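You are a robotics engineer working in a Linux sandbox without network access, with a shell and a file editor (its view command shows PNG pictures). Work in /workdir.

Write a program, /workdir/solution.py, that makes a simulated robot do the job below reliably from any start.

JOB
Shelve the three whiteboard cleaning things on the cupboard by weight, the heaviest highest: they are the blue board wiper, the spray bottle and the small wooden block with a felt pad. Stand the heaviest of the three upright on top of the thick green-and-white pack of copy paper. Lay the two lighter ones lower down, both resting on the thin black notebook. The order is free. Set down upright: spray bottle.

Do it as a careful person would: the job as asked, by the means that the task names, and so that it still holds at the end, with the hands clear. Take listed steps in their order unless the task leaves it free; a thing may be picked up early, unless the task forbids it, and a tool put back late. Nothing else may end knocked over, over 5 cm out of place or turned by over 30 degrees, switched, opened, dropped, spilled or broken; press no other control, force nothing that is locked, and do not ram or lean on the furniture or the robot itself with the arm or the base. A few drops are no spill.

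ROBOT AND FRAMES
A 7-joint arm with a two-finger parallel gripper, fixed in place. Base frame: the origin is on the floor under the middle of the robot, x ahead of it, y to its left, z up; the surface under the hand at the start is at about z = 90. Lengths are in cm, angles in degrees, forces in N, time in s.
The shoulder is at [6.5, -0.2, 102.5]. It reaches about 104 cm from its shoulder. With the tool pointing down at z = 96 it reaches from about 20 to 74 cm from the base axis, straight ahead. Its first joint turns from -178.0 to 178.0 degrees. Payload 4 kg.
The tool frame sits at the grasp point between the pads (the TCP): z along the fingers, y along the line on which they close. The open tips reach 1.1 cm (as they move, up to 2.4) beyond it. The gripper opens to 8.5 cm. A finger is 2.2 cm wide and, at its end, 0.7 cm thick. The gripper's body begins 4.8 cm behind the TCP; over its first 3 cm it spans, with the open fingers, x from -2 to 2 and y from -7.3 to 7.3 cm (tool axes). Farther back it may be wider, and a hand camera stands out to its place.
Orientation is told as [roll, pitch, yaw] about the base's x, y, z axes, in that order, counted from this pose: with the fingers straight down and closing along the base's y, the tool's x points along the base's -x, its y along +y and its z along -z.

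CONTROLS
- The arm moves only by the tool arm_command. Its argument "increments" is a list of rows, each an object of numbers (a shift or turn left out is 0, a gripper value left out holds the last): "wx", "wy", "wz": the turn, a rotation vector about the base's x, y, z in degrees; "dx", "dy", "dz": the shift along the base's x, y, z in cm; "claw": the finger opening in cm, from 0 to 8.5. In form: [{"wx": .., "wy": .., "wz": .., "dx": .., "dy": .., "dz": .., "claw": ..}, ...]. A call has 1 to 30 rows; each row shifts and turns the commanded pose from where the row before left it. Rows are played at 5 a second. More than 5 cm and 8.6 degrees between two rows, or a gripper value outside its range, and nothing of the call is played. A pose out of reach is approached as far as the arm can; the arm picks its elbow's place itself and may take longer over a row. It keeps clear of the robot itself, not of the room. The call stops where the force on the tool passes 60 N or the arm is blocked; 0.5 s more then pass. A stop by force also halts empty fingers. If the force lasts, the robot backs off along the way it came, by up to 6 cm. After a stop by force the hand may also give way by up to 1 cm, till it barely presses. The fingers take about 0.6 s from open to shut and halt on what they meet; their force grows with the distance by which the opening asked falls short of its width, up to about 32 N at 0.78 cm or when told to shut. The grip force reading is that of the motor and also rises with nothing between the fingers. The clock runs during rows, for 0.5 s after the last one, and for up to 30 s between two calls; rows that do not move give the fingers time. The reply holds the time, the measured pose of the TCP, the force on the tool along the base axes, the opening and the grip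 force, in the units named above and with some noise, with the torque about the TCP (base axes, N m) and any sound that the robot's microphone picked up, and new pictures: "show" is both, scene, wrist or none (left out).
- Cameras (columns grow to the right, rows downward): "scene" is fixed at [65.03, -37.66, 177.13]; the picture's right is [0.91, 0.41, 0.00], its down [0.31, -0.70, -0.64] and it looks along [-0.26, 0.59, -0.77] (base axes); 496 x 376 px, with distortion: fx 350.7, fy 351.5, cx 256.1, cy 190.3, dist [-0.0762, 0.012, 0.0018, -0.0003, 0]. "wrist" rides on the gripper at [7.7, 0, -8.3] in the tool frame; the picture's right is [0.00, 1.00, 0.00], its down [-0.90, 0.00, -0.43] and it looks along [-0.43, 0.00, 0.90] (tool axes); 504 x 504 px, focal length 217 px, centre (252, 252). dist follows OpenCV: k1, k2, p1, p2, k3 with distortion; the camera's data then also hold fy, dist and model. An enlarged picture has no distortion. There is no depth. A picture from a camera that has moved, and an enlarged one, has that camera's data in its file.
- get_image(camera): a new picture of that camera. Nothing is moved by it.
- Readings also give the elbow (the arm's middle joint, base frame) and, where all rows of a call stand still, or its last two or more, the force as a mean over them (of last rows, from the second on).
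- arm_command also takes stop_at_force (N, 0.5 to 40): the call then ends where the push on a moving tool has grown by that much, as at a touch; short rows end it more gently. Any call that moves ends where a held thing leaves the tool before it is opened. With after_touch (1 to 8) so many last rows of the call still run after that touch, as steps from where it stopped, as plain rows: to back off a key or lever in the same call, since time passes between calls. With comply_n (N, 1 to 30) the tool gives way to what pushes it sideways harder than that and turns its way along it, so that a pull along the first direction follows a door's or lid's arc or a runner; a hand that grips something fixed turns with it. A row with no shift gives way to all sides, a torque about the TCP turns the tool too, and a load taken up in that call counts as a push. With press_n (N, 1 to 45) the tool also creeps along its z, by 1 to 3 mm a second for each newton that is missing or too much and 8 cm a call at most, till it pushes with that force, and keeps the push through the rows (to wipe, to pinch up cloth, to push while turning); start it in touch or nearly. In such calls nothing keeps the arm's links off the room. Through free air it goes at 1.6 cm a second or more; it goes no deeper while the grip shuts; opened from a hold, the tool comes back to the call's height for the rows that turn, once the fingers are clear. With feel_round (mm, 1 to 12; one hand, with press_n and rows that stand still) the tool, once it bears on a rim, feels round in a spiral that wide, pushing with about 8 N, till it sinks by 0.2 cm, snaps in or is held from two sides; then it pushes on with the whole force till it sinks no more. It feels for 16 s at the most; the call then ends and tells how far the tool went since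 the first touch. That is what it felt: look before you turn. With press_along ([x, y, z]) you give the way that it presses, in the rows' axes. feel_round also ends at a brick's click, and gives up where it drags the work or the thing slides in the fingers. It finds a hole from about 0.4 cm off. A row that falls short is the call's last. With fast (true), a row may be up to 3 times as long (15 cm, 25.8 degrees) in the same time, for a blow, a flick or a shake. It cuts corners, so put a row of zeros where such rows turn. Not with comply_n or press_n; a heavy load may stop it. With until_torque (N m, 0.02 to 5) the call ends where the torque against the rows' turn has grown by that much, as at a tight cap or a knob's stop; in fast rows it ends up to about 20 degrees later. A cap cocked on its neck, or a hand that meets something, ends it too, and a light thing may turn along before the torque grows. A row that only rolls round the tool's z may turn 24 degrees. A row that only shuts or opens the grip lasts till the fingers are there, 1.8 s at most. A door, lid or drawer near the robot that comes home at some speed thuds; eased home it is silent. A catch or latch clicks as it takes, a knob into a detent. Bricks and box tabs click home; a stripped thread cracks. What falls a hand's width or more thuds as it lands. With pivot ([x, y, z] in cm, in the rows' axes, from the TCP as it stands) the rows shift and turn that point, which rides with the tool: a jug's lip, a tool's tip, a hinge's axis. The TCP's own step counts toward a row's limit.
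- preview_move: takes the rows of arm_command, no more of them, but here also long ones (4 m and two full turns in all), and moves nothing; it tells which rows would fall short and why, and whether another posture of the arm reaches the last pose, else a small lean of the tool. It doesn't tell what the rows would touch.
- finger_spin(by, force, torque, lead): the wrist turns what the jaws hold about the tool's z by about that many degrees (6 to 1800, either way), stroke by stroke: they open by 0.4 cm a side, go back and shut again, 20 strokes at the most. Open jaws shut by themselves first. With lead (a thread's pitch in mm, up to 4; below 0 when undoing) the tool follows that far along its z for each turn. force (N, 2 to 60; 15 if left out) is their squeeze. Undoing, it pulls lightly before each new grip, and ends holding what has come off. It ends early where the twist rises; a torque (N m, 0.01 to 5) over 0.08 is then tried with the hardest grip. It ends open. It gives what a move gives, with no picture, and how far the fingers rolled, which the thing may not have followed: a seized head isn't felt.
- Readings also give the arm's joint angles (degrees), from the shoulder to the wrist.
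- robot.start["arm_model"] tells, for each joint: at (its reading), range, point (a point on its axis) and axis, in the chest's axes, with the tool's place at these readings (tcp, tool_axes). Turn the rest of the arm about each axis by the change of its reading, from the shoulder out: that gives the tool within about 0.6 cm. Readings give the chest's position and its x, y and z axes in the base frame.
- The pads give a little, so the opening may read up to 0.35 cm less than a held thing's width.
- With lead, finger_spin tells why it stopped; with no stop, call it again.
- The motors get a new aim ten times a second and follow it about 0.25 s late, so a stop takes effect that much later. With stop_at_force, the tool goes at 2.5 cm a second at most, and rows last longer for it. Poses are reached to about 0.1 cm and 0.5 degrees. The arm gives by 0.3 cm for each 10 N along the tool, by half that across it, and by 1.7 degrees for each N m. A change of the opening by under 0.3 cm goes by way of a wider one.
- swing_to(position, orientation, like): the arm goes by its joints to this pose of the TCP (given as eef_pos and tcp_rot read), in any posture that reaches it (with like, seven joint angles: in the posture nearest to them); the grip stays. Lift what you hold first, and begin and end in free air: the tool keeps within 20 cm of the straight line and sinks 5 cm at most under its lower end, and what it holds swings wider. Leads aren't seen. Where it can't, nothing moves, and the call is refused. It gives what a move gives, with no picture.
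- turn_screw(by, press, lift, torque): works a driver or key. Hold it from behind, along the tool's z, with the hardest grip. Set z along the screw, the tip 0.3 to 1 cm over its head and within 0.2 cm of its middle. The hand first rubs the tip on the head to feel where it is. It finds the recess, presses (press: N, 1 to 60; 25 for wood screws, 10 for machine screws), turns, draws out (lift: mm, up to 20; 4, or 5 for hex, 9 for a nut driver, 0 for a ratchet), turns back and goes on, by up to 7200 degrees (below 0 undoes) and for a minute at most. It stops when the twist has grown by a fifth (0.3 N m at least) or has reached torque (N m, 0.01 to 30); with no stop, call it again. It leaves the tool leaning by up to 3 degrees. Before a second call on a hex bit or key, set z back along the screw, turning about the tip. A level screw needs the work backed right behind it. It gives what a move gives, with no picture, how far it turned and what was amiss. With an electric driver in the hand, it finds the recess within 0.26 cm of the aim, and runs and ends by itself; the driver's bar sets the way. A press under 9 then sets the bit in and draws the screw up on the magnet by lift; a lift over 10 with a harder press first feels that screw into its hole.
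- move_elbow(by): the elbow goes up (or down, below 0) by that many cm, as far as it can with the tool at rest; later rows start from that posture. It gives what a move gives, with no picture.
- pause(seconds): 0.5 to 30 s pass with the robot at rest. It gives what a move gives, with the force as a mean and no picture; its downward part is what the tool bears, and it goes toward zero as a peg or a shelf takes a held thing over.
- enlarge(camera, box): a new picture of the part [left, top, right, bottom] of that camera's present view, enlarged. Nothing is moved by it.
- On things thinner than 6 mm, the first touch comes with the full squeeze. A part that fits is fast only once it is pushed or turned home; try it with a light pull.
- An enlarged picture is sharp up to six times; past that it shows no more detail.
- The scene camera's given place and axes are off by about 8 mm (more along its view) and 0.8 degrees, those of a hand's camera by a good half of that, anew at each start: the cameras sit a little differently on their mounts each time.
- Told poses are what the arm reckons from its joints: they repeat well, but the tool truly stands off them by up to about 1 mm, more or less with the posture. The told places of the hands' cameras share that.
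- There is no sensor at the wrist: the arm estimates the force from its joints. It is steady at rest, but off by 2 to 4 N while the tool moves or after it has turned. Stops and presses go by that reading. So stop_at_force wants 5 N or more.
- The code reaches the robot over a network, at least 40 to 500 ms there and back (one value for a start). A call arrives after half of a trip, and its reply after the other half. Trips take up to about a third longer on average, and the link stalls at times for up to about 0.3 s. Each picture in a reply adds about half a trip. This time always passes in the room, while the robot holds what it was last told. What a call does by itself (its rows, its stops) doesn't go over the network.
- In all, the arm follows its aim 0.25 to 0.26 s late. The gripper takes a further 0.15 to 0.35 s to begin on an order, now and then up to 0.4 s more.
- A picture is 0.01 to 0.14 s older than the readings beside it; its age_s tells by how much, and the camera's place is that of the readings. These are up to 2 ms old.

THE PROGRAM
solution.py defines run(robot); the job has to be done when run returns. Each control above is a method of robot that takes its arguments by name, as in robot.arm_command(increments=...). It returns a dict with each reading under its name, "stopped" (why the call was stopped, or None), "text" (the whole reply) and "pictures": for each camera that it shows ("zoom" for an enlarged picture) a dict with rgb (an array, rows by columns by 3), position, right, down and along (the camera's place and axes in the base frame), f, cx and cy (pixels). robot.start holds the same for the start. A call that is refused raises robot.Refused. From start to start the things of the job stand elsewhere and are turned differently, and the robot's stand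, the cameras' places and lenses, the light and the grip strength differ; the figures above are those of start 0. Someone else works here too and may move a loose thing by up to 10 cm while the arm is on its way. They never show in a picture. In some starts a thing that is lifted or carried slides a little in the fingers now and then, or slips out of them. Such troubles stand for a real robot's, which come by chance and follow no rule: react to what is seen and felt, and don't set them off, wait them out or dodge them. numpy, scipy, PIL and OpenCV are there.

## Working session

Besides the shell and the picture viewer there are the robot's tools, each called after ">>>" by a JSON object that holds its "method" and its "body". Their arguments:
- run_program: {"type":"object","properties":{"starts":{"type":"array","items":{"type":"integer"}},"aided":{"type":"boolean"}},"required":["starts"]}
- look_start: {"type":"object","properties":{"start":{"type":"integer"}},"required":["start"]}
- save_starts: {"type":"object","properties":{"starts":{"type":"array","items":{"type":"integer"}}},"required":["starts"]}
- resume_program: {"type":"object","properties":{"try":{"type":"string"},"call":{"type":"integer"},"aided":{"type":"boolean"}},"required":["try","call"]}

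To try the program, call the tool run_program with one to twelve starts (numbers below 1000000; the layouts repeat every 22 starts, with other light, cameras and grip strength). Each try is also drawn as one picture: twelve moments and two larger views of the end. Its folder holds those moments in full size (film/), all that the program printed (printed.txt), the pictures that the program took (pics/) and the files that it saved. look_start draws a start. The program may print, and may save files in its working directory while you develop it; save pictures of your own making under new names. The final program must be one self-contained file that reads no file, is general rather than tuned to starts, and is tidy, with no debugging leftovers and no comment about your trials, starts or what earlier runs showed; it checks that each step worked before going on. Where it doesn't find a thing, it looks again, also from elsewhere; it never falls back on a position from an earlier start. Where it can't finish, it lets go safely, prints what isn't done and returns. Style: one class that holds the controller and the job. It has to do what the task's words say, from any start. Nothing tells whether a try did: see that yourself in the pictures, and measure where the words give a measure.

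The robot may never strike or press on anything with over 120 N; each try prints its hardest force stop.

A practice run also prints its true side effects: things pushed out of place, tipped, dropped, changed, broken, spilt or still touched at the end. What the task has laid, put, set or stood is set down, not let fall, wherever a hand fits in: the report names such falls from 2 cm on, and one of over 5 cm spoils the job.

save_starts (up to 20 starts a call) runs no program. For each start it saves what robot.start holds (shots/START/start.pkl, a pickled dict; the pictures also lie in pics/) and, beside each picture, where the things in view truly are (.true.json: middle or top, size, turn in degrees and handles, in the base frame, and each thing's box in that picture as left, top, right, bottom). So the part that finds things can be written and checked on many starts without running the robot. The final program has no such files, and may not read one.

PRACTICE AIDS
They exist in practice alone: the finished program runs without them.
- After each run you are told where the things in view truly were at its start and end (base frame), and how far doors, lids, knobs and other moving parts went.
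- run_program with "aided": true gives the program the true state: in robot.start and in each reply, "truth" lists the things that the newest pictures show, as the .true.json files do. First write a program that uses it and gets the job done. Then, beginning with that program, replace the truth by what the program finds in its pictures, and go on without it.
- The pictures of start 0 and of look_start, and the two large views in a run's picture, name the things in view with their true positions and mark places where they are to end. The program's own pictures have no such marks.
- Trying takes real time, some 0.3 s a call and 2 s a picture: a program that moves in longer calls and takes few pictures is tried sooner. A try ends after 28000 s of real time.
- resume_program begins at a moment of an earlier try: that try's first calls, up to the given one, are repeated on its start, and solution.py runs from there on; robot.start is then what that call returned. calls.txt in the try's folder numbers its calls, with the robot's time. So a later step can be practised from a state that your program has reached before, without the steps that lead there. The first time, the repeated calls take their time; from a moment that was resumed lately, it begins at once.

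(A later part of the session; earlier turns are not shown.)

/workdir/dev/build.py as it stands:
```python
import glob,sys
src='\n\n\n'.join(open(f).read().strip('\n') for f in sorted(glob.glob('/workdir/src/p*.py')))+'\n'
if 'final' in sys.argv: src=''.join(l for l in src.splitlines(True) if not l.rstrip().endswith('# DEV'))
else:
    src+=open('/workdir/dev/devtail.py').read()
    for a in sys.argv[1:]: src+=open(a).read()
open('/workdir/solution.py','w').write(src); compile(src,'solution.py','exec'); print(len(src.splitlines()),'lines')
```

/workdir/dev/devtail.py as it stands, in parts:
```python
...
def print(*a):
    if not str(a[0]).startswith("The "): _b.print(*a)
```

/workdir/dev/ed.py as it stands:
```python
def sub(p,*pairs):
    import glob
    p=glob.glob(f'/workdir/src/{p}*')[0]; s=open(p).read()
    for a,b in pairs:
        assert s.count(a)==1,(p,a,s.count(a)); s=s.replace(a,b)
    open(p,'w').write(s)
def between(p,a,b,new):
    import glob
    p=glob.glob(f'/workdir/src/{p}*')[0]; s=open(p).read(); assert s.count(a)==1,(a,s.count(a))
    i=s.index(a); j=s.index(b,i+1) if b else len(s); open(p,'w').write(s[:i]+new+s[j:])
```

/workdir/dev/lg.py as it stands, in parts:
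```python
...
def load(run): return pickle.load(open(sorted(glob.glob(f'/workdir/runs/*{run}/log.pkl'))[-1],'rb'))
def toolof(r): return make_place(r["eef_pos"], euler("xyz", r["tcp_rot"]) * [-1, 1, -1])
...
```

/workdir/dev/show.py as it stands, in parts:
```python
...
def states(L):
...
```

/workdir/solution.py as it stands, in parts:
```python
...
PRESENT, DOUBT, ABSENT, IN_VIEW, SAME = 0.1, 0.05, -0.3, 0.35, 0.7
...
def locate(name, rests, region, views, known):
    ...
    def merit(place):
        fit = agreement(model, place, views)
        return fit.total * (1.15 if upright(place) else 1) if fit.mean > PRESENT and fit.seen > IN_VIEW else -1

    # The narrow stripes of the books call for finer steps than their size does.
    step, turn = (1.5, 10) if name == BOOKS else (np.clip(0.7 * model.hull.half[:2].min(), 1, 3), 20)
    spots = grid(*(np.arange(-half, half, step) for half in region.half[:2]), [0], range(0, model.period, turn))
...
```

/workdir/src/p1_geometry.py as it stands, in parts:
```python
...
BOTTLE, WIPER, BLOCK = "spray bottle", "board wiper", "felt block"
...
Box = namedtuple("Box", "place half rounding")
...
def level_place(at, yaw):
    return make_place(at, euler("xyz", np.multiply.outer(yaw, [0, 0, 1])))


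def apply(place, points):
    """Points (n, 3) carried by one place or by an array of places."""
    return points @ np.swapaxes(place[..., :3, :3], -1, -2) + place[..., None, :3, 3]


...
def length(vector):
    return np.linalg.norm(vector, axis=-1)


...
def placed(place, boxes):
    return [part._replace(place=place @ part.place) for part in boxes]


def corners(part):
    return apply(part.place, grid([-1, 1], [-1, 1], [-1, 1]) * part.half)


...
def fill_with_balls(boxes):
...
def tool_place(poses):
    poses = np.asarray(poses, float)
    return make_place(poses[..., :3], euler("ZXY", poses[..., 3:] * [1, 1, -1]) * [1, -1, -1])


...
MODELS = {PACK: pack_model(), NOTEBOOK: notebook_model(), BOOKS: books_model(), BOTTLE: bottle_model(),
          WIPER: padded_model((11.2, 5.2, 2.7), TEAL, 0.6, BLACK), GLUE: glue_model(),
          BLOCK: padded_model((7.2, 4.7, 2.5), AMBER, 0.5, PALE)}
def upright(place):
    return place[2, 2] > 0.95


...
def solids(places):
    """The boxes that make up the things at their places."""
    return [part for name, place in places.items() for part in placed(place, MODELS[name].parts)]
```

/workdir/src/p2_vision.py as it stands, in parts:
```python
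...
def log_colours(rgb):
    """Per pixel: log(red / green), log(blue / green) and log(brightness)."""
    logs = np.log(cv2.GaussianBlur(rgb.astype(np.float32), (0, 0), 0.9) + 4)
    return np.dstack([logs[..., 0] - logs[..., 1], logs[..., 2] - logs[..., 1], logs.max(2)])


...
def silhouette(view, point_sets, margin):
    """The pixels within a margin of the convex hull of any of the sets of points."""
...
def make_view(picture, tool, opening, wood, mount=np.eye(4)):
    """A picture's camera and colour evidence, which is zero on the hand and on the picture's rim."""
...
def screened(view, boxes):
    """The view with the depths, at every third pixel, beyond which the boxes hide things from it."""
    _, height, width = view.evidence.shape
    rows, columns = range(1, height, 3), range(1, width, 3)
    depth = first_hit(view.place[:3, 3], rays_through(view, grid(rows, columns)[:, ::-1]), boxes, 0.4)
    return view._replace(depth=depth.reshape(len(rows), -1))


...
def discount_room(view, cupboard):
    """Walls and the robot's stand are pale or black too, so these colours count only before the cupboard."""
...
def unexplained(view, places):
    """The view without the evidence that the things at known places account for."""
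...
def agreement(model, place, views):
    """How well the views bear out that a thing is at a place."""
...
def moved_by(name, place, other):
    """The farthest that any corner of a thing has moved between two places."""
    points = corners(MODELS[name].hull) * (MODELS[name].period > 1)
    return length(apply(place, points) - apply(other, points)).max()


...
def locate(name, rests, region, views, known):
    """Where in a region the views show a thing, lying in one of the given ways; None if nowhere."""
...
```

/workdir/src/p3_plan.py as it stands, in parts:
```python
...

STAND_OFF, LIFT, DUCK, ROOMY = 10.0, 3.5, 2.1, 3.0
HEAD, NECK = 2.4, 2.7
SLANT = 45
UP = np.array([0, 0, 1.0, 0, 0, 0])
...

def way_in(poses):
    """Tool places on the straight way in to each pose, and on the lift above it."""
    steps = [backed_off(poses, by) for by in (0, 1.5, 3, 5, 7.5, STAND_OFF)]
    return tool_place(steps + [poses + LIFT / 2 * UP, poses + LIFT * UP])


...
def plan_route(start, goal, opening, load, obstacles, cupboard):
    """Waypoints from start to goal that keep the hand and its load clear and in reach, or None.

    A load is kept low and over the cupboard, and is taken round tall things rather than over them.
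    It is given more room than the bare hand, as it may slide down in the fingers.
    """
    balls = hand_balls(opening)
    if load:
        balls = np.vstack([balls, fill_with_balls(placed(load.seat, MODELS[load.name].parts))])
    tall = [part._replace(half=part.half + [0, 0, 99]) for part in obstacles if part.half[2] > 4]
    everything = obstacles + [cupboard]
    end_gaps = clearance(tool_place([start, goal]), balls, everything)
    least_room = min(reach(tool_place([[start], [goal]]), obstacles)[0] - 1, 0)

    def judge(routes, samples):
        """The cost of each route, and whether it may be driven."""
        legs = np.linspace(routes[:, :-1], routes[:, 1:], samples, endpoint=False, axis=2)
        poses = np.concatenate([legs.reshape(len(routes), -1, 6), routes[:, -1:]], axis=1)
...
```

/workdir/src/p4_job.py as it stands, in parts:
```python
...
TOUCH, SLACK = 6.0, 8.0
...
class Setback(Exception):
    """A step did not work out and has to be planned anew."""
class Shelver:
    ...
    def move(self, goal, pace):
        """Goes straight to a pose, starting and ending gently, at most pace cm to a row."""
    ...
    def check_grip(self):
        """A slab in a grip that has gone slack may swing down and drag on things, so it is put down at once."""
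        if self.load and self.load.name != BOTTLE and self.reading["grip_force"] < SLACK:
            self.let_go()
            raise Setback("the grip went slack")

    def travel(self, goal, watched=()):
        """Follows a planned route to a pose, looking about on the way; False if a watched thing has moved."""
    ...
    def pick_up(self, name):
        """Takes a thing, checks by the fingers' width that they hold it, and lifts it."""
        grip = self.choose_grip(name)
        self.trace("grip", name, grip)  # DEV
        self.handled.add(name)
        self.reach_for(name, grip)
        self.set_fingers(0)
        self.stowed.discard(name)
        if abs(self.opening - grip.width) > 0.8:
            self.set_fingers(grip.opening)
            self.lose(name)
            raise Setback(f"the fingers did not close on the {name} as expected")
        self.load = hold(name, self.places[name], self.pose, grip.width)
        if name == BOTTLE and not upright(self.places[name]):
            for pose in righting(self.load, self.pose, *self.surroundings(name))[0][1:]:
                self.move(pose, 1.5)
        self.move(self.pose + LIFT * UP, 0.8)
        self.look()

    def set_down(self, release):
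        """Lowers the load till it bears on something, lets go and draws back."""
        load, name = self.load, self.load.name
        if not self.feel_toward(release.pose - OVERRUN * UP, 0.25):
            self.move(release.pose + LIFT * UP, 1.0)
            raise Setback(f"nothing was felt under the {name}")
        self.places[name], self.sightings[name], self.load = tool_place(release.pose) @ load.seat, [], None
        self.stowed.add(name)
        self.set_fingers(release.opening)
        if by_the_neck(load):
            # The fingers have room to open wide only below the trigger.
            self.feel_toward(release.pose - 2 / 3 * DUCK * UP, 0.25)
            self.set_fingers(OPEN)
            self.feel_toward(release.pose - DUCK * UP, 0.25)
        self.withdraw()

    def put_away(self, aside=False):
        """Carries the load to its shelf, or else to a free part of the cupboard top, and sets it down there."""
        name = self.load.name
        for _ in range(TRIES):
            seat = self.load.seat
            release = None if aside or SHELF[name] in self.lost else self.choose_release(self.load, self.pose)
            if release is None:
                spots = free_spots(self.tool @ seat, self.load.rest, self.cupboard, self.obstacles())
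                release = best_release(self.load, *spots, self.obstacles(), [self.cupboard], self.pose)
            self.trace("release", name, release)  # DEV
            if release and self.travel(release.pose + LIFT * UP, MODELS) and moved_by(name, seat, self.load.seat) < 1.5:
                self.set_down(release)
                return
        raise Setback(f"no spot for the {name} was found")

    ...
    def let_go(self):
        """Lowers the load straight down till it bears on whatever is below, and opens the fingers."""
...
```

```bash
cd /workdir/dev; cat > e40.py <<'E'
from ed import *
sub('p3',("STAND_OFF, LIFT, DUCK, ROOMY = 10.0, 3.5, 2.1, 3.0\n",
"STAND_OFF, LIFT, DUCK, ROOMY = 10.0, 3.5, 2.1, 3.0\nSAG = {BOTTLE: 0.0, WIPER: 1.4, BLOCK: 1.4}  # Extra room below a load: a slab may come to hang from the fingertips.\n"),
("""        balls = np.vstack([balls, fill_with_balls(placed(load.seat, MODELS[load.name].parts))])
""","""        body = fill_with_balls(placed(load.seat, MODELS[load.name].parts))
        sagged = body - np.append(SAG[load.name] * tool_place(start)[2, :3], 0)
        balls = np.unique(np.vstack([balls, body, sagged]), axis=0)
"""))
sub('p4',("self.move(self.pose + LIFT * UP, 0.8)","self.move(lifted(self.pose, name), 0.8)"),
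("self.move(release.pose + LIFT * UP, 1.0)","self.move(lifted(release.pose, name), 1.0)"),
("            if release and self.travel(release.pose + LIFT * UP, MODELS) and moved_by(name, seat, self.load.seat) < 1.5:\n",
 "            arrived = release and self.travel(lifted(release.pose, name), MODELS)\n            if arrived and moved_by(name, seat, self.load.seat) < 1.5:\n"),
('''        """A slab in a grip that has gone slack may swing down and drag on things, so it is put down at once."""
        if self.load and self.load.name != BOTTLE and self.reading["grip_force"] < SLACK:
            self.let_go()
            raise Setback("the grip went slack")
''','''        """A slab that is held slackly or bears on something might drag things along, so it is put down at once."""
        insecure = self.reading["grip_force"] < SLACK or self.reading["ft_force"][2] > TOUCH
        if insecure and self.load and self.load.name != BOTTLE:
            self.let_go()
            raise Setback("the load no longer hung firm and free")
'''))
sub('p3',('''def way_in(poses):''','''def lifted(pose, name):
    """The pose raised to the height at which a thing is carried."""
    return pose + (LIFT + SAG[name]) * UP


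def way_in(poses):'''))
E
python3 e40.py; sed -n '/^def plan_route/,/^    direct/p' ../src/p3_plan.py | head -20
```

```text
def plan_route(start, goal, opening, load, obstacles, cupboard):
    """Waypoints from start to goal that keep the hand and its load clear and in reach, or None.

    A load is kept low and over the cupboard, and is taken round tall things rather than over them.
    It is given more room than the bare hand, as it may slide down in the fingers.
    """
    balls = hand_balls(opening)
    if load:
        body = fill_with_balls(placed(load.seat, MODELS[load.name].parts))
        sagged = body - np.append(SAG[load.name] * tool_place(start)[2, :3], 0)
        balls = np.unique(np.vstack([balls, body, sagged]), axis=0)
    tall = [part._replace(half=part.half + [0, 0, 99]) for part in obstacles if part.half[2] > 4]
    everything = obstacles + [cupboard]
    end_gaps = clearance(tool_place([start, goal]), balls, everything)
    least_room = min(reach(tool_place([[start], [goal]]), obstacles)[0] - 1, 0)

    def judge(routes, samples):
        """The cost of each route, and whether it may be driven."""
        legs = np.linspace(routes[:, :-1], routes[:, 1:], samples, endpoint=False, axis=2)
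        poses = np.concatenate([legs.reshape(len(routes), -1, 6), routes[:, -1:]], axis=1)
```

```bash
cd /workdir/dev; cat > e41.py <<'E'
from ed import *
sub('p3',("""        sagged = body - np.append(SAG[load.name] * tool_place(start)[2, :3], 0)
        balls = np.unique(np.vstack([balls, body, sagged]), axis=0)
""","""        sagged = [body - SAG[load.name] * np.append(up, 0) for up in tool_place([start, goal])[:, 2, :3]]
        balls = np.unique(np.vstack([balls, body, *sagged]), axis=0)
"""),
("    return tool_place(steps + [poses + LIFT / 2 * UP, poses + LIFT * UP])","    return tool_place(steps + [poses + LIFT / 2 * UP, poses + (LIFT + max(SAG.values())) * UP])"))
E
python3 e41.py; python3 build.py; python3 lint.py
```

```text
1472 lines
unused run
```

>>> {"method": "run_program", "body": {"starts": [44014,5000,234,225,28,47], "aided": true}}

```text
start 44014: the program ran to its end; ended at 274 s after 115 calls; force stops 0; side effects: none; picture: runs/035_start44014/film.png
truly, at the start (base frame, cm): alcohol spray bottle middle [33.1, 48.7, 101.2], turned -132.0 degrees; ream of paper middle [68.7, 16.0, 92.6], turned 146.0 degrees; felt cleaning block middle [18.4, 33.9, 91.2], turned 45.0 degrees; notebook middle [43.4, 32.4, 90.6], turned -34.0 degrees; board wiper middle [7.5, 39.2, 91.3], turned 110.0 degrees
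truly, at the end (base frame, cm): alcohol spray bottle middle [69.9, 15.9, 106.4], turned 176.0 degrees; ream of paper middle [68.7, 16.0, 92.6], turned 146.0 degrees; felt cleaning block middle [41.6, 27.4, 92.5], turned -19.0 degrees; notebook middle [43.4, 32.4, 90.6], turned -34.0 degrees; board wiper middle [46.0, 36.5, 92.6], turned 146.0 degrees; book middle [18.9, 57.9, 101.7], turned -45.0 degrees; book middle [16.3, 60.5, 101.7], turned -45.0 degrees; book middle [13.7, 63.1, 101.7], turned -45.0 degrees; glue stick middle [22.8, 41.2, 94.8], turned 45.0 degrees
truly, parts that move: alcohol spray bottle trigger turns from 0 (shut) to 20 (open) degrees: -0 at the start, -0 to -0 on the way, -0 at the end

start 5000: the program ran to its end; ended at 477 s after 240 calls; force stops 0; side effects: none; picture: runs/035_start5000/film.png
truly, at the start (base frame, cm): alcohol spray bottle middle [55.5, 21.7, 101.2], turned 0.0 degrees; ream of paper middle [42.6, -36.6, 92.6], turned -13.0 degrees; felt cleaning block middle [39.7, 23.3, 91.2], turned 35.0 degrees; notebook middle [40.7, -5.7, 90.6], turned 36.0 degrees; board wiper middle [36.8, 36.1, 91.3], turned 28.0 degrees; alcohol spray bottle trigger middle [52.4, 21.7, 108.0], turned to -0.0 degrees (shut 0.0, open 20.0); glue stick middle [45.3, 13.0, 94.8], turned 0.0 degrees; book middle [54.3, 27.6, 101.7], turned -90.0 degrees; book middle [54.3, 31.3, 101.7], turned -90.0 degrees; book middle [54.3, 35.0, 101.7], turned -90.0 degrees
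truly, at the end (base frame, cm): alcohol spray bottle middle [41.5, -35.9, 106.4], turned -45.0 degrees; ream of paper middle [42.6, -36.6, 92.6], turned -13.0 degrees; felt cleaning block middle [40.2, -0.6, 92.5], turned -54.0 degrees; notebook middle [40.7, -5.7, 90.6], turned 35.0 degrees; board wiper middle [44.0, -9.3, 92.6], turned 36.0 degrees; alcohol spray bottle trigger middle [39.3, -33.8, 113.2], turned to -0.0 degrees (shut 0.0, open 20.0)
truly, parts that move: alcohol spray bottle trigger turns from 0 (shut) to 20 (open) degrees: -0 at the start, -0 to -0 on the way, -0 at the end
Setback: the felt block slipped out of the fingers
Setback: the arm fell short of its aim
Setback: the way to the felt block is not clear
Setback: the fingers did not close on the felt block as expected
Setback: the felt block is no longer where it was

start 234: the program ran to its end; ended at 230 s after 115 calls; force stops 0; side effects: none; picture: runs/035_start234/film.png
truly, at the start (base frame, cm): alcohol spray bottle middle [33.1, 48.7, 101.2], turned -132.0 degrees; ream of paper middle [68.7, 16.0, 92.6], turned 146.0 degrees; felt cleaning block middle [18.4, 33.9, 91.2], turned 45.0 degrees; notebook middle [43.4, 32.4, 90.6], turned -34.0 degrees; board wiper middle [7.5, 39.2, 91.3], turned 110.0 degrees; glue stick middle [22.8, 41.2, 94.8], turned 45.0 degrees; book middle [18.9, 57.9, 101.7], turned -45.0 degrees; book middle [16.3, 60.5, 101.7], turned -45.0 degrees; book middle [13.7, 63.1, 101.7], turned -45.0 degrees; alcohol spray bottle trigger middle [35.1, 51.0, 108.0], turned to -0.0 degrees (shut 0.0, open 20.0)
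truly, at the end (base frame, cm): alcohol spray bottle middle [70.4, 16.0, 106.4], turned 176.0 degrees; ream of paper middle [68.7, 16.0, 92.6], turned 146.0 degrees; felt cleaning block middle [41.7, 28.3, 92.5], turned 10.0 degrees; notebook middle [43.4, 32.4, 90.6], turned -34.0 degrees; board wiper middle [46.3, 36.5, 92.6], turned 147.0 degrees; book middle [18.9, 57.9, 101.7], turned -45.0 degrees; book middle [16.3, 60.5, 101.7], turned -45.0 degrees; book middle [13.7, 63.1, 101.7], turned -45.0 degrees; glue stick middle [22.8, 41.2, 94.8], turned 45.0 degrees
truly, parts that move: alcohol spray bottle trigger turns from 0 (shut) to 20 (open) degrees: -0 at the start, -0 to -0 on the way, -0 at the end

start 225: the program ran to its end; ended at 308 s after 138 calls; force stops 0; side effects: none; picture: runs/035_start225/film.png
truly, at the start (base frame, cm): alcohol spray bottle middle [22.7, 51.3, 101.2], turned -142.0 degrees; ream of paper middle [66.1, 7.6, 92.6], turned -145.0 degrees; felt cleaning block middle [15.8, 30.5, 91.2], turned -69.0 degrees; notebook middle [44.8, 32.2, 90.6], turned 55.0 degrees; board wiper middle [7.0, 47.3, 91.3], turned 98.0 degrees; alcohol spray bottle trigger middle [25.2, 53.2, 108.0], turned to -0.0 degrees (shut 0.0, open 20.0); glue stick middle [22.8, 41.2, 94.8], turned 45.0 degrees; book middle [18.9, 57.9, 101.7], turned -45.0 degrees; book middle [16.3, 60.5, 101.7], turned -45.0 degrees; book middle [13.7, 63.1, 101.7], turned -45.0 degrees
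truly, at the end (base frame, cm): alcohol spray bottle middle [63.4, 5.2, 106.4], turned -175.0 degrees; ream of paper middle [66.1, 7.6, 92.6], turned -145.0 degrees; felt cleaning block middle [49.4, 28.3, 92.5], turned -127.0 degrees; notebook middle [44.8, 32.2, 90.6], turned 55.0 degrees; board wiper middle [41.1, 35.8, 92.6], turned 54.0 degrees; book middle [18.9, 57.9, 101.7], turned -45.0 degrees; book middle [16.3, 60.5, 101.7], turned -45.0 degrees; book middle [13.7, 63.1, 101.7], turned -45.0 degrees; glue stick middle [22.8, 41.2, 94.8], turned 45.0 degrees
truly, parts that move: alcohol spray bottle trigger turns from 0 (shut) to 20 (open) degrees: -0 at the start, -0 to -0 on the way, -0 at the end
Setback: the board wiper is no longer where it was
Setback: the felt block is no longer where it was

start 28: the program ran to its end; ended at 394 s after 169 calls; force stops 0; side effects: none; picture: runs/035_start28/film.png
truly, at the start (base frame, cm): alcohol spray bottle middle [55.5, 21.7, 101.2], turned 0.0 degrees; ream of paper middle [42.6, -36.6, 92.6], turned -13.0 degrees; felt cleaning block middle [39.7, 23.3, 91.2], turned 35.0 degrees; notebook middle [40.7, -5.7, 90.6], turned 36.0 degrees; board wiper middle [36.8, 36.1, 91.3], turned 28.0 degrees; alcohol spray bottle trigger middle [52.4, 21.7, 108.0], turned to -0.0 degrees (shut 0.0, open 20.0); book middle [54.3, 31.3, 101.7], turned -90.0 degrees; book middle [54.3, 27.6, 101.7], turned -90.0 degrees; book middle [54.3, 35.0, 101.7], turned -90.0 degrees; glue stick middle [45.3, 13.0, 94.8], turned 0.0 degrees
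truly, at the end (base frame, cm): alcohol spray bottle middle [40.3, -35.6, 106.4], turned -92.0 degrees; ream of paper middle [42.6, -36.6, 92.6], turned -13.0 degrees; felt cleaning block middle [40.0, -0.9, 92.5], turned -55.0 degrees; notebook middle [40.7, -5.7, 90.6], turned 35.0 degrees; board wiper middle [44.0, -9.6, 92.6], turned 35.0 degrees; alcohol spray bottle trigger middle [40.4, -32.5, 113.2], turned to -0.0 degrees (shut 0.0, open 20.0)
truly, parts that move: alcohol spray bottle trigger turns from 0 (shut) to 20 (open) degrees: -0 at the start, -0 to -0 on the way, -0 at the end
Setback: the spray bottle slipped out of the fingers
Setback: not seen: spray bottle

start 47: the program ran to its end; ended at 261 s after 117 calls; force stops 0; side effects: none; picture: runs/035_start47/film.png
truly, at the start (base frame, cm): alcohol spray bottle middle [38.0, 61.1, 101.2], turned 154.0 degrees; ream of paper middle [68.5, 15.4, 92.6], turned 42.0 degrees; felt cleaning block middle [30.6, 32.7, 91.2], turned -175.0 degrees; notebook middle [54.5, 41.4, 90.6], turned -117.0 degrees; board wiper middle [27.6, 54.3, 91.3], turned -132.0 degrees; glue stick middle [26.4, 44.8, 94.8], turned 45.0 degrees; book middle [22.4, 61.4, 101.7], turned -45.0 degrees; book middle [19.8, 64.1, 101.7], turned -45.0 degrees; alcohol spray bottle trigger middle [40.8, 59.7, 108.0], turned to -0.0 degrees (shut 0.0, open 20.0); book middle [17.2, 66.7, 101.7], turned -45.0 degrees
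truly, at the end (base frame, cm): alcohol spray bottle middle [69.8, 14.3, 106.4], turned 147.0 degrees; ream of paper middle [68.5, 15.4, 92.6], turned 42.0 degrees; felt cleaning block middle [57.4, 37.6, 92.5], turned 152.0 degrees; notebook middle [54.5, 41.4, 90.6], turned -117.0 degrees; board wiper middle [50.0, 43.4, 92.6], turned -117.0 degrees; book middle [22.4, 61.4, 101.7], turned -45.0 degrees; book middle [19.8, 64.1, 101.7], turned -45.0 degrees; book middle [17.2, 66.7, 101.7], turned -45.0 degrees; glue stick middle [26.4, 44.8, 94.8], turned 45.0 degrees
truly, parts that move: alcohol spray bottle trigger turns from 0 (shut) to 20 (open) degrees: -0 at the start, -0 to -0 on the way, -0 at the end
```

```bash
cd /workdir/dev; python3 half.py 035; python3 lg.py 035_start5000 100 240 | grep -v get_image | cut -c1-170 | head -120
```

```text
035_start28 121:boar t1 dz-0.9 w5.21
13
101 arm_c 30 G t200 [43.8 -9.5 94.4 35.6 -0.1 20.2] w 5.2 fz 1.6 stopped in row 19: the force on the tool changed by as much 
102 arm_c 13 G t201 [43.8 -9.5 94.3 35.6 -0.2 19.8] w 5.2 fz -0.3 stopped in row 3: the force on the tool changed by as much a
103 arm_c 2 claw t202 [43.8 -9.5 94.3 35.6  0.2 20.1] w 7.2 fz -0.2 
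104 arm_c 11  t205 [ 41.  -11.5 103.8  35.5   0.   20.1] w 7.2 fz -1.9 
   grip felt block [38.4 22.4 92.7 30.3  0.  20. ] [8.5 4.7 5.7]
106 arm_c 2 claw t209 [ 41.  -11.5 103.8  35.5   0.1  20.1] w 7.2 fz -1.6 
107 arm_c 7  t211 [ 38.1   4.7 103.   32.6   0.1  19.9] w 7.2 fz -0.3 
109 arm_c 7  t214 [ 35.4  20.6 102.2  29.9   0.3  20.3] w 7.2 fz -1.4 
111 arm_c 2 claw t216 [ 35.4  20.6 102.2  29.9   0.4  20.4] w 8.48 fz -1.3 
112 arm_c 6 G t218 [36.5 21.  99.8 34.6  0.5 20.2] w 8.48 fz 1.1 
114 arm_c 5 G t220 [37.2 21.4 97.4 35.   0.6 20.2] w 8.48 fz -0.1 
116 arm_c 6 G t222 [37.9 21.9 95.1 35.1  0.6 20.2] w 8.48 fz 0.3 
118 arm_c 5 G t224 [38.6 22.4 92.8 35.5  0.6 20.2] w 8.48 fz -0.7 
120 arm_c 2 claw t227 [38.6 22.4 92.8 35.5  0.6 20.3] w 4.68 fz 2.0 
121 arm_c 10  t230 [38.6 22.4 97.7 35.5  0.5 20.3] w 4.68 fz -1.9 
   release felt block [ 39.4   0.2  94.  -54.8   0.   20. ] [ 6.7  4.7 -0.5]
123 arm_c 19  t236 [ 34.6  14.6  97.1 -33.2   0.5  20.3] w 0.0 fz -0.3 stopped in row 19: the held thing left the tool; the command
124 arm_c 11  t239 [ 31.6  16.5 106.4 -33.2   0.5  20.3] w 0.0 fz 0.8 
126 arm_c 10  t242 [ 37.4  26.3 115.2   5.4   0.1  14. ] w 0.0 fz -0.4 
128 arm_c 10  t245 [ 43.3  36.1 123.9  43.9   0.    7.9] w 0.0 fz -1.5 
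130 arm_c 2 claw t248 [ 43.3  36.1 123.9  43.8   0.    8. ] w 8.52 fz -0.9 
131 arm_c 9  t250 [ 50.6  17.5 124.   21.5   0.2   7.9] w 8.52 fz -0.6 
133 arm_c 9  t254 [ 58.   -1.2 123.8  -1.   -0.2   7.7] w 8.52 fz -1.1 
135 arm_c 8  t257 [ 50.2 -19.2 123.9 -23.4  -0.2   8. ] w 8.52 fz -0.3 
137 arm_c 8  t261 [ 42.5 -37.  123.9 -45.4   0.3   8. ] w 8.52 fz -0.7 
   find felt block (array([38.48, -1.86, 93.8 ]), np.float64(-1.0), array([  2.28, -16.06,  34.79]))
   grip felt block [ 38.4  -1.5  93.4 -82.2   0.   45. ] [ 8.5  7.2 10.1]
139 arm_c 2 claw t275 [ 42.5 -37.  123.9 -45.4   0.2   8. ] w 8.52 fz -1.3 
140 arm_c 9  t278 [ 40.  -15.7 117.9 -64.    0.1  26.4] w 8.52 fz -0.2 
142 arm_c 6  t281 [ 38.7  -5.2 109.2 -73.   -0.1  35.6] w 8.52 fz -0.1 
144 arm_c 6  t284 [ 37.4   5.4 100.4 -82.1  -0.2  45.1] w 8.52 fz 1.0 
146 arm_c 2 claw t286 [ 37.4   5.4 100.4 -82.1  -0.3  44.9] w 8.52 fz 1.3 
147 arm_c 12 G t289 [ 35.2   2.7  98.5 -54.5   0.1  45. ] w 8.52 fz 0.7 
149 arm_c 16 G t295 [ 34.8   1.   97.8 -31.7   0.1  45. ] w 8.52 fz -0.4 
150 arm_c 11  t298 [ 28.8   4.8 104.9 -31.7   0.1  45.1] w 8.52 fz -2.5 
   grip felt block [ 38.2  -0.7  93.8 -86.3   0.   45. ] [ 7.9  4.7 10.7]
152 arm_c 2 claw t303 [ 28.8   4.8 104.9 -31.7   0.1  45. ] w 7.92 fz -1.8 
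153 arm_c 11  t305 [ 37.8   6.3 100.9 -86.   -0.1  45.1] w 7.92 fz 0.3 
155 arm_c 2 claw t308 [ 37.8   6.3 100.9 -85.9  -0.1  45.1] w 7.92 fz -0.1 
156 arm_c 5 G t309 [ 37.8   4.6  99.2 -85.9  -0.1  45. ] w 7.92 fz -1.6 
158 arm_c 7 G t312 [  39.4    4.2   97.4 -102.2   -0.3   45.1] w 7.92 fz 0.1 
160 arm_c 5 G t315 [  39.2    2.6   95.8 -102.6   -0.1   44.8] w 7.92 fz -0.7 
162 arm_c 11  t318 [  40.7    9.5  102.7 -102.7   -0.3   45. ] w 7.92 fz -0.9 
164 arm_c 15  t323 [ 44.7  10.5 114.4 -43.7  -0.1  30. ] w 7.92 fz -0.6 
166 arm_c 15  t328 [ 48.5  11.5 126.1  15.3   0.   14.9] w 7.92 fz -1.7 
168 swing   t336 [ 48.4  11.4 126.   15.4   0.2  15.2] w 7.92 fz -0.1 
   grip felt block [39.1  0.9 93.8 73.7  0.  45. ] [7.9 4.7 9.8]
169 arm_c 2 claw t340 [ 48.4  11.4 126.   15.3   0.2  15.2] w 7.92 fz -0.3 
170 arm_c 9  t343 [ 42.8   2.8 113.5  44.2  -0.2  29.9] w 7.92 fz 0.7 
172 arm_c 9  t346 [ 37.2  -5.9 101.   73.3  -0.1  45.1] w 7.92 fz 0.9 
174 arm_c 2 claw t348 [ 37.2  -5.9 101.   73.3   0.   45. ] w 7.92 fz 1.0 
175 arm_c 8 G t350 [35.7 -4.8 99.2 53.3 -0.1 44.7] w 7.92 fz -0.4 
177 arm_c 7 G t353 [35.8 -3.6 97.4 36.   0.2 44.9] w 7.92 fz 0.6 
179 arm_c 6 G t356 [37.5 -2.9 95.6 35.1  0.2 44.8] w 7.92 fz -0.3 
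181 arm_c 6 G t358 [39.  -1.8 94.  35.   0.1 44.8] w 7.92 fz -0.3 
183 arm_c 2 claw t361 [39.1 -1.8 93.9 35.   0.2 44.8] w 0.0 fz -0.4 
184 arm_c 2 claw t362 [39.1 -1.8 93.9 35.   0.2 44.8] w 7.92 fz -0.3 
185 arm_c 11  t365 [ 33.3  -5.9 101.   34.9   0.1  44.8] w 7.92 fz 0.8 
187 arm_c 10  t370 [ 37.9 -12.3 113.1   3.8  -0.2  26.2] w 7.92 fz 0.6 
189 arm_c 10  t373 [ 42.5 -18.8 125.1 -27.4  -0.1   7.8] w 7.92 fz -1.8 
191 arm_c 2 claw t376 [ 42.5 -18.8 125.1 -27.3  -0.1   7.9] w 8.52 fz -1.7 
192 arm_c 10  t378 [ 47.    3.7 125.1   4.7  -0.4   7.8] w 8.52 fz -1.0 
194 arm_c 9  t382 [ 39.   24.6 125.2  36.6  -0.3   7.8] w 8.52 fz 0.0 
   find felt block (array([36.39, 14.29, 90.  ]), np.float64(1.0), array([0.19, 0.09, 1.47]))
   grip felt block [ 35.8  14.6  92.5 154.5   0.   -0. ] [8.5 4.7 6.3]
196 arm_c 2 claw t395 [ 39.   24.6 125.2  36.6  -0.2   7.8] w 8.52 fz 0.1 
197 arm_c 13  t399 [ 37.5  19.6 113.9  95.5  -0.2   3.9] w 8.52 fz -0.9 
199 arm_c 13  t403 [ 36.   14.7 102.7 154.2  -0.5  -0.2] w 8.52 fz -1.3 
201 arm_c 2 claw t405 [ 36.   14.7 102.7 154.1  -0.5  -0.2] w 8.52 fz -1.2 
202 arm_c 6 G t406 [ 36.   14.6 100.1 153.2  -0.4  -0.1] w 8.52 fz 1.3 
   find felt block (array([37.49, 15.26, 90.  ]), np.float64(1.0), array([-2.11, -3.24,  4.48]))
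204 arm_c 11  t410 [ 36.1  14.5 110.2 153.1  -0.4  -0.1] w 8.52 fz -0.5 
   find felt block (array([39.96, 18.6 , 90.  ]), np.float64(1.0), array([ 0.26, -0.  ,  0.54]))
   grip felt block [ 39.7  18.8  92.7 -31.5   0.   20. ] [8.5 4.7 6.2]
206 arm_c 2 claw t415 [ 36.1  14.5 110.1 153.1  -0.4  -0.1] w 8.52 fz -0.1 
207 arm_c 21  t420 [ 36.4  17.7 106.1  60.9   0.    9.6] w 8.52 fz 0.9 
209 arm_c 21  t425 [ 36.9  20.7 102.1 -31.4  -0.1  19.6] w 8.52 fz 2.2 
211 arm_c 2 claw t427 [ 36.9  20.7 102.1 -31.4  -0.1  19.6] w 8.52 fz 2.1 
212 arm_c 6 G t429 [ 37.7  20.3  99.8 -32.3  -0.1  19.6] w 8.52 fz -0.4 
214 arm_c 6 G t431 [ 38.4  19.8  97.4 -32.3  -0.1  19.6] w 8.52 fz 0.0 
216 arm_c 5 G t433 [ 39.1  19.3  95.1 -32.3  -0.1  19.6] w 8.52 fz 0.6 
218 arm_c 6 G t435 [ 39.7  18.9  92.8 -31.8  -0.1  19.6] w 8.52 fz 0.1 
220 arm_c 2 claw t438 [ 39.7  18.9  92.8 -31.9  -0.2  19.6] w 4.72 fz -0.5 
221 arm_c 10  t440 [ 39.8  18.8  97.7 -31.8  -0.1  19.6] w 4.72 fz -2.6 
   release felt block [ 40.   -0.6  94.  -54.4   0.   20. ] [ 6.7  4.7 -0.1]
223 arm_c 16  t445 [36.3 14.3 99.9 25.7 -0.2 20. ] w 4.72 fz -2.2 
225 arm_c 22  t451 [ 40.2  -0.5  99.  -54.5  -0.3  19.9] w 4.72 fz -1.8 
227 arm_c 30 G t456 [ 40.2  -0.5  94.1 -54.5  -0.3  19.8] w 4.72 fz 1.0 stopped in row 22: the force on the tool changed by as much 
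228 arm_c 11 G t457 [ 40.2  -0.5  94.1 -54.5  -0.3  19.9] w 4.72 fz 1.1 stopped in row 3: the force on the tool changed by as much a
229 arm_c 2 claw t459 [ 40.2  -0.5  94.1 -54.5  -0.3  19.9] w 6.68 fz 0.1 
230 arm_c 11  t461 [ 38.2   2.4 103.5 -54.5  -0.2  19.9] w 6.68 fz -1.6 
232 arm_c 9  t464 [ 41.2  12.3 114.8 -12.2  -0.2  17.6] w 6.68 fz -0.5 
234 arm_c 9  t468 [ 44.   22.1 126.1  30.5   0.3  15.1] w 6.68 fz -0.3 
236 arm_c 2 claw t470 [ 44.   22.1 126.1  30.3   0.3  15.1] w 8.48 fz -0.8 
237 arm_c 10  t473 [ 50.   -1.  126.   -1.2   0.3  14.9] w 8.48 fz 1.6 
239 arm_c 10  t477 [ 43.3 -23.4 126.1 -32.1   0.   15. ] w 8.48 fz 0.3 
   end
```

```bash
cd /workdir/dev; cat show.py | head -30; python3 show.py 035_start5000 129 132 134 136 138 148
```

```text
from lg import *
from viz import label,draw,dots
def states(L):
    n=-1; out={}; S=None; pend=[]
    for name,k,r,t in L:
        if name=='trace':
            S=r
            for p in pend: out[p]=out[p][:2]+(S,)
            pend=[]; continue
        n+=1
        if 'eef_pos' in r: R=r
        if name=='get_image': out[n]=(r['pictures']['wrist'],R,S); pend.append(n)
    return out
if __name__=='__main__':
  ims=[]
  for a in sys.argv[1:]:
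    if not a.isdigit(): St=states(load(a)); continue
    p,R,S=St[int(a)]; v=make_view(p,toolof(R),R['grip_width'],S['wood'],S['mount']); discount_room(v,Box(*S['cupboard']))
    im=p['rgb'].copy(); lb=label(v._replace(evidence=v.evidence/LEVELS))
    for k,pl in S['places'].items(): draw(lb,v,k,pl)
    ims.append(np.vstack([im,lb]))
  out=np.hstack(ims); cv2.imwrite('/workdir/my/viz.png',cv2.resize(out,None,fx=min(1,1500/out.shape[1]),fy=min(1,1500/out.shape[1]),interpolation=cv2.INTER_AREA)[...,::-1])
```

View /workdir/my/viz.png

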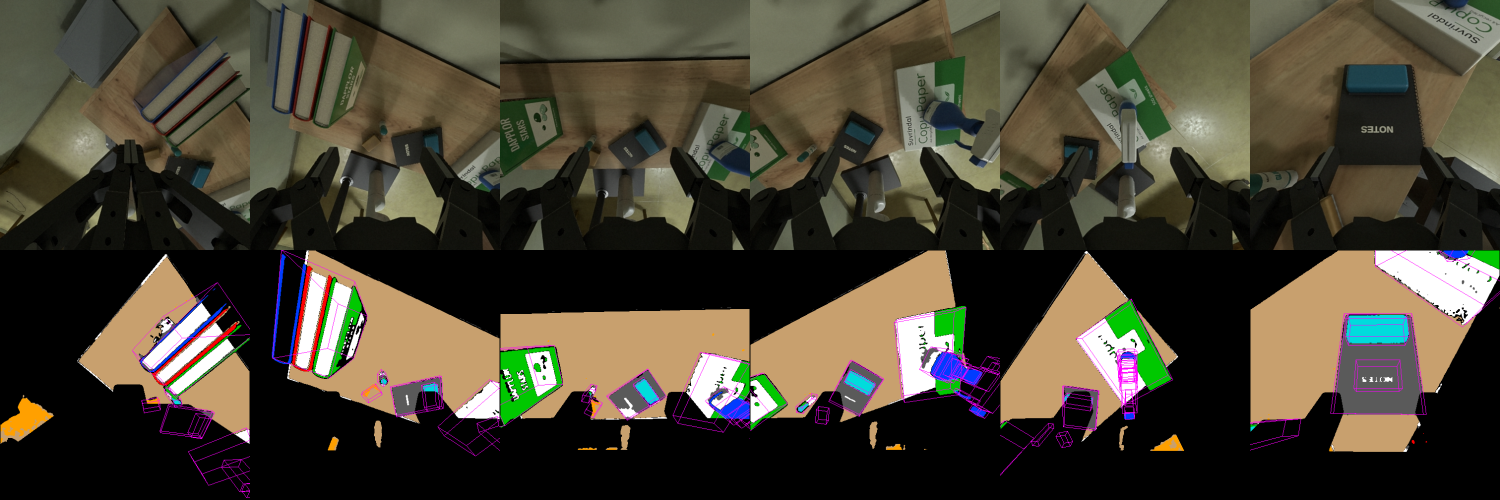

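```bash
cd /workdir/dev; cat > ph.py <<'E'
from show import *
St=states(load('035_start5000'))
def view(n):
    p,R,S=St[n]; v=make_view(p,toolof(R),R['grip_width'],S['wood'],S['mount']); discount_room(v,Box(*S['cupboard'])); return v
S=St[138][2]; known={k:v for k,v in S['places'].items() if k!=BLOCK}
vs=[screened(view(n),solids(known)) for n in (129,132,134,136,138)]
us=[unexplained(v,known) for v in vs]
for r in MODELS[BLOCK].rests:
    p=locate(BLOCK,[r],Box(*S['cupboard']),vs,known)
    print(None if p is None else (p[:3,3],np.round(agreement(MODELS[BLOCK],p,us),4),[np.round(agreement(MODELS[BLOCK],p,[u])[:2],2).tolist() for u in us]))
p=level_place((36.3,14.2,90),-26); print(np.round(agreement(MODELS[BLOCK],p,us),4),[np.round(agreement(MODELS[BLOCK],p,[u])[:2],2).tolist() for u in us])
for n in (148,157,159,161,176,178,180,182):
    v=view(n); S=St[n][2]; print(n,np.round(agreement(MODELS[BLOCK],S['places'][BLOCK],[v]),2),end=' ')
    lc=log_colours(St[n][0]['rgb'])-S['wood']; bare=(np.abs(lc[...,0])<0.06)&(np.abs(lc[...,1])<0.06)&(lc[...,2]>-0.7)
    m=silhouette(v,[corners(placed(S['places'][BLOCK],MODELS[BLOCK].parts)[0])],0); print(np.median(lc[m,2])-np.median(lc[bare,2]))
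E
python3 ph.py; ls *.py | tr '\n' ' '
```

```text
None
(array([36.73, 13.51, 93.6 ]), array([0.11, 1.72, 0.  ]), [[0.35, 0.43], [-0.11, 1.0], [0.48, 0.29], [0.0, 0.0], [0.0, 0.0]])
None
(array([36.06, 13.63, 92.35]), array([0.16, 1.75, 0.  ]), [[0.4, 0.43], [-0.01, 1.0], [0.39, 0.32], [0.0, 0.0], [0.0, 0.0]])
(array([36.14, 13.63, 92.35]), array([0.16, 1.77, 0.  ]), [[0.37, 0.45], [-0.0, 1.0], [0.35, 0.32], [0.0, 0.0], [0.0, 0.0]])
(array([38.48, -1.86, 93.8 ]), array([0.16, 2.85, 0.01]), [[0.0, 0.0], [0.01, 0.96], [0.44, 0.97], [0.04, 0.92], [0.0, 0.0]])
[0.08 1.93 0.  ] [[0.32, 0.39], [-0.12, 1.0], [0.26, 0.54], [0.0, 0.0], [0.0, 0.0]]
148 [0.1  1.   0.01] -1.098391
157 [0.15 1.   0.02] -1.1583114
159 [0.15 1.   0.02] -1.175727
161 [0.15 1.   0.03] -1.1948613
176 [0.18 1.   0.02] -1.0494726
178 [0.18 1.   0.03] -1.0680016
180 [0.17 1.   0.03] -1.1000267
182 [0.19 0.89 0.04] -1.1158006
audit.py base.py berr.py bg.py bg2.py bk.py blk.py blk2.py bt.py build.py calib.py chk.py colstat.py colstat2.py common.py conf.py cup0.py cup1.py cup2.py cup3.py data.py dbg1.py devtail.py drift.py e1.py e2.py e3.py e30.py e31.py e32.py e33.py e34.py e4.py e40.py e41.py e5.py e6.py e7.py ed.py ev.py expo.py fa.py faces.py ff.py final_v1.py final_v2.py flip.py fz.py gf.py gw.py half.py hs0.py hs1.py hs2.py hue.py hv.py inhand.py j1.py j3.py jt.py lb.py lcases.py lfind.py lg.py lint.py lk.py meas.py mem.py ng.py pe.py ph.py r314.py rect.py rep2.py replay.py seat.py seat2.py show.py side.py slide.py slips.py tp.py tr.py tv.py up.py viz.py viz2.py x_flip.py x_rel.py x_slack.py x_slip.py x_tip.py 
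```

```bash
cd /workdir/dev; cat > ph2.py <<'E'
from show import *
for f in sorted(sum([glob.glob(f'/workdir/runs/{a}*/log.pkl') for a in ('013','014','015','016','017','018','019','02','03')],[])):
    L=pickle.load(open(f,'rb')); n=-1; T={}; shots=[]
    for name,k,r,t in L:
        if name=='trace':
            if k[0]=='find' and k[1]==BLOCK and n>25 and 'felt cleaning block' in T:
                th=T['felt cleaning block']; p=k[2]
                if th['tilt']>20 or (p is not None and not upright(p)):
                    known={a:b for a,b in r['places'].items() if a!=BLOCK}; vs=[]
                    if p is None: print(f.split('/')[3],n,'none; true tilt',th['tilt']); continue
                    for pic,R in shots[-5:]:
                        v=make_view(pic,toolof(R),R['grip_width'],r['wood'],r['mount']); discount_room(v,Box(*r['cupboard'])); vs.append(unexplained(screened(v,solids(known)),known))
                    print(f.split('/')[3],n,'true tilt %.0f'%th['tilt'],'est %.0f'%np.degrees(np.arccos(np.clip(p[2,2],-1,1))),'off %.1f'%length(apply(p,np.array([[0,0,1.25]]))[0]-th['centre']),np.round(agreement(MODELS[BLOCK],p,vs)[:2],2))
            continue
        n+=1
        if 'eef_pos' in r: R=r
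        T.update({th['name']:th for th in r.get('truth',[])})
        if name=='get_image': shots.append((r['pictures']['wrist'],R))
E
python3 ph2.py
```

```text
013_start21 77 true tilt 0 est 90 off 1.2 [0.23 2.05]
014_start59 107 true tilt 180 est 180 off 31.1 [-0.05  1.47]
014_start59 114 none; true tilt 180
014_start59 122 none; true tilt 180
014_start59 131 true tilt 180 est 180 off 30.4 [-0.1   1.62]
014_start59 183 none; true tilt 180
014_start59 199 none; true tilt 180
014_start59 210 true tilt 180 est 90 off 42.4 [-0.02  1.05]
024_start226 160 true tilt 180 est 180 off 0.1 [0.58 1.66]
025_start225 107 true tilt 180 est 180 off 0.2 [0.66 2.76]
025_start225 151 none; true tilt 90
025_start225 159 true tilt 90 est 90 off 0.4 [0.28 3.  ]
025_start234 180 true tilt 90 est 90 off 1.4 [0.32 4.76]
025_start234 299 true tilt 180 est 180 off 0.2 [0.68 3.5 ]
025_start234 378 true tilt 90 est 90 off 0.3 [0.32 4.19]
034_start44014 143 true tilt 90 est 90 off 0.3 [0.52 3.76]
035_start5000 138 true tilt 0 est 180 off 16.3 [0.16 2.85]
```

```bash
cd /workdir/dev; cat > e42.py <<'E'
from ed import *
sub('p2',("""        fit = agreement(model, place, views)
        return fit.total * (1.15 if upright(place) else 1) if fit.mean > PRESENT and fit.seen > IN_VIEW else -1
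""","""        fit = agreement(model, place, views)
        # Pale lettering can pass for the felt of an upturned block, so that has to be seen more clearly.
        least = 2 * PRESENT if name == BLOCK and not upright(place) else PRESENT
        return fit.total * (1.15 if upright(place) else 1) if fit.mean > least and fit.seen > IN_VIEW else -1
"""))
E
python3 e42.py; python3 build.py final; python3 lint.py; cp ../solution.py final_v3.py; cp -r ../src ../src_bak035; grep -n -i -E "DEV|trace|pickle|open\(" ../solution.py; awk 'length>120' ../solution.py
```

```text
1441 lines
unused run
```

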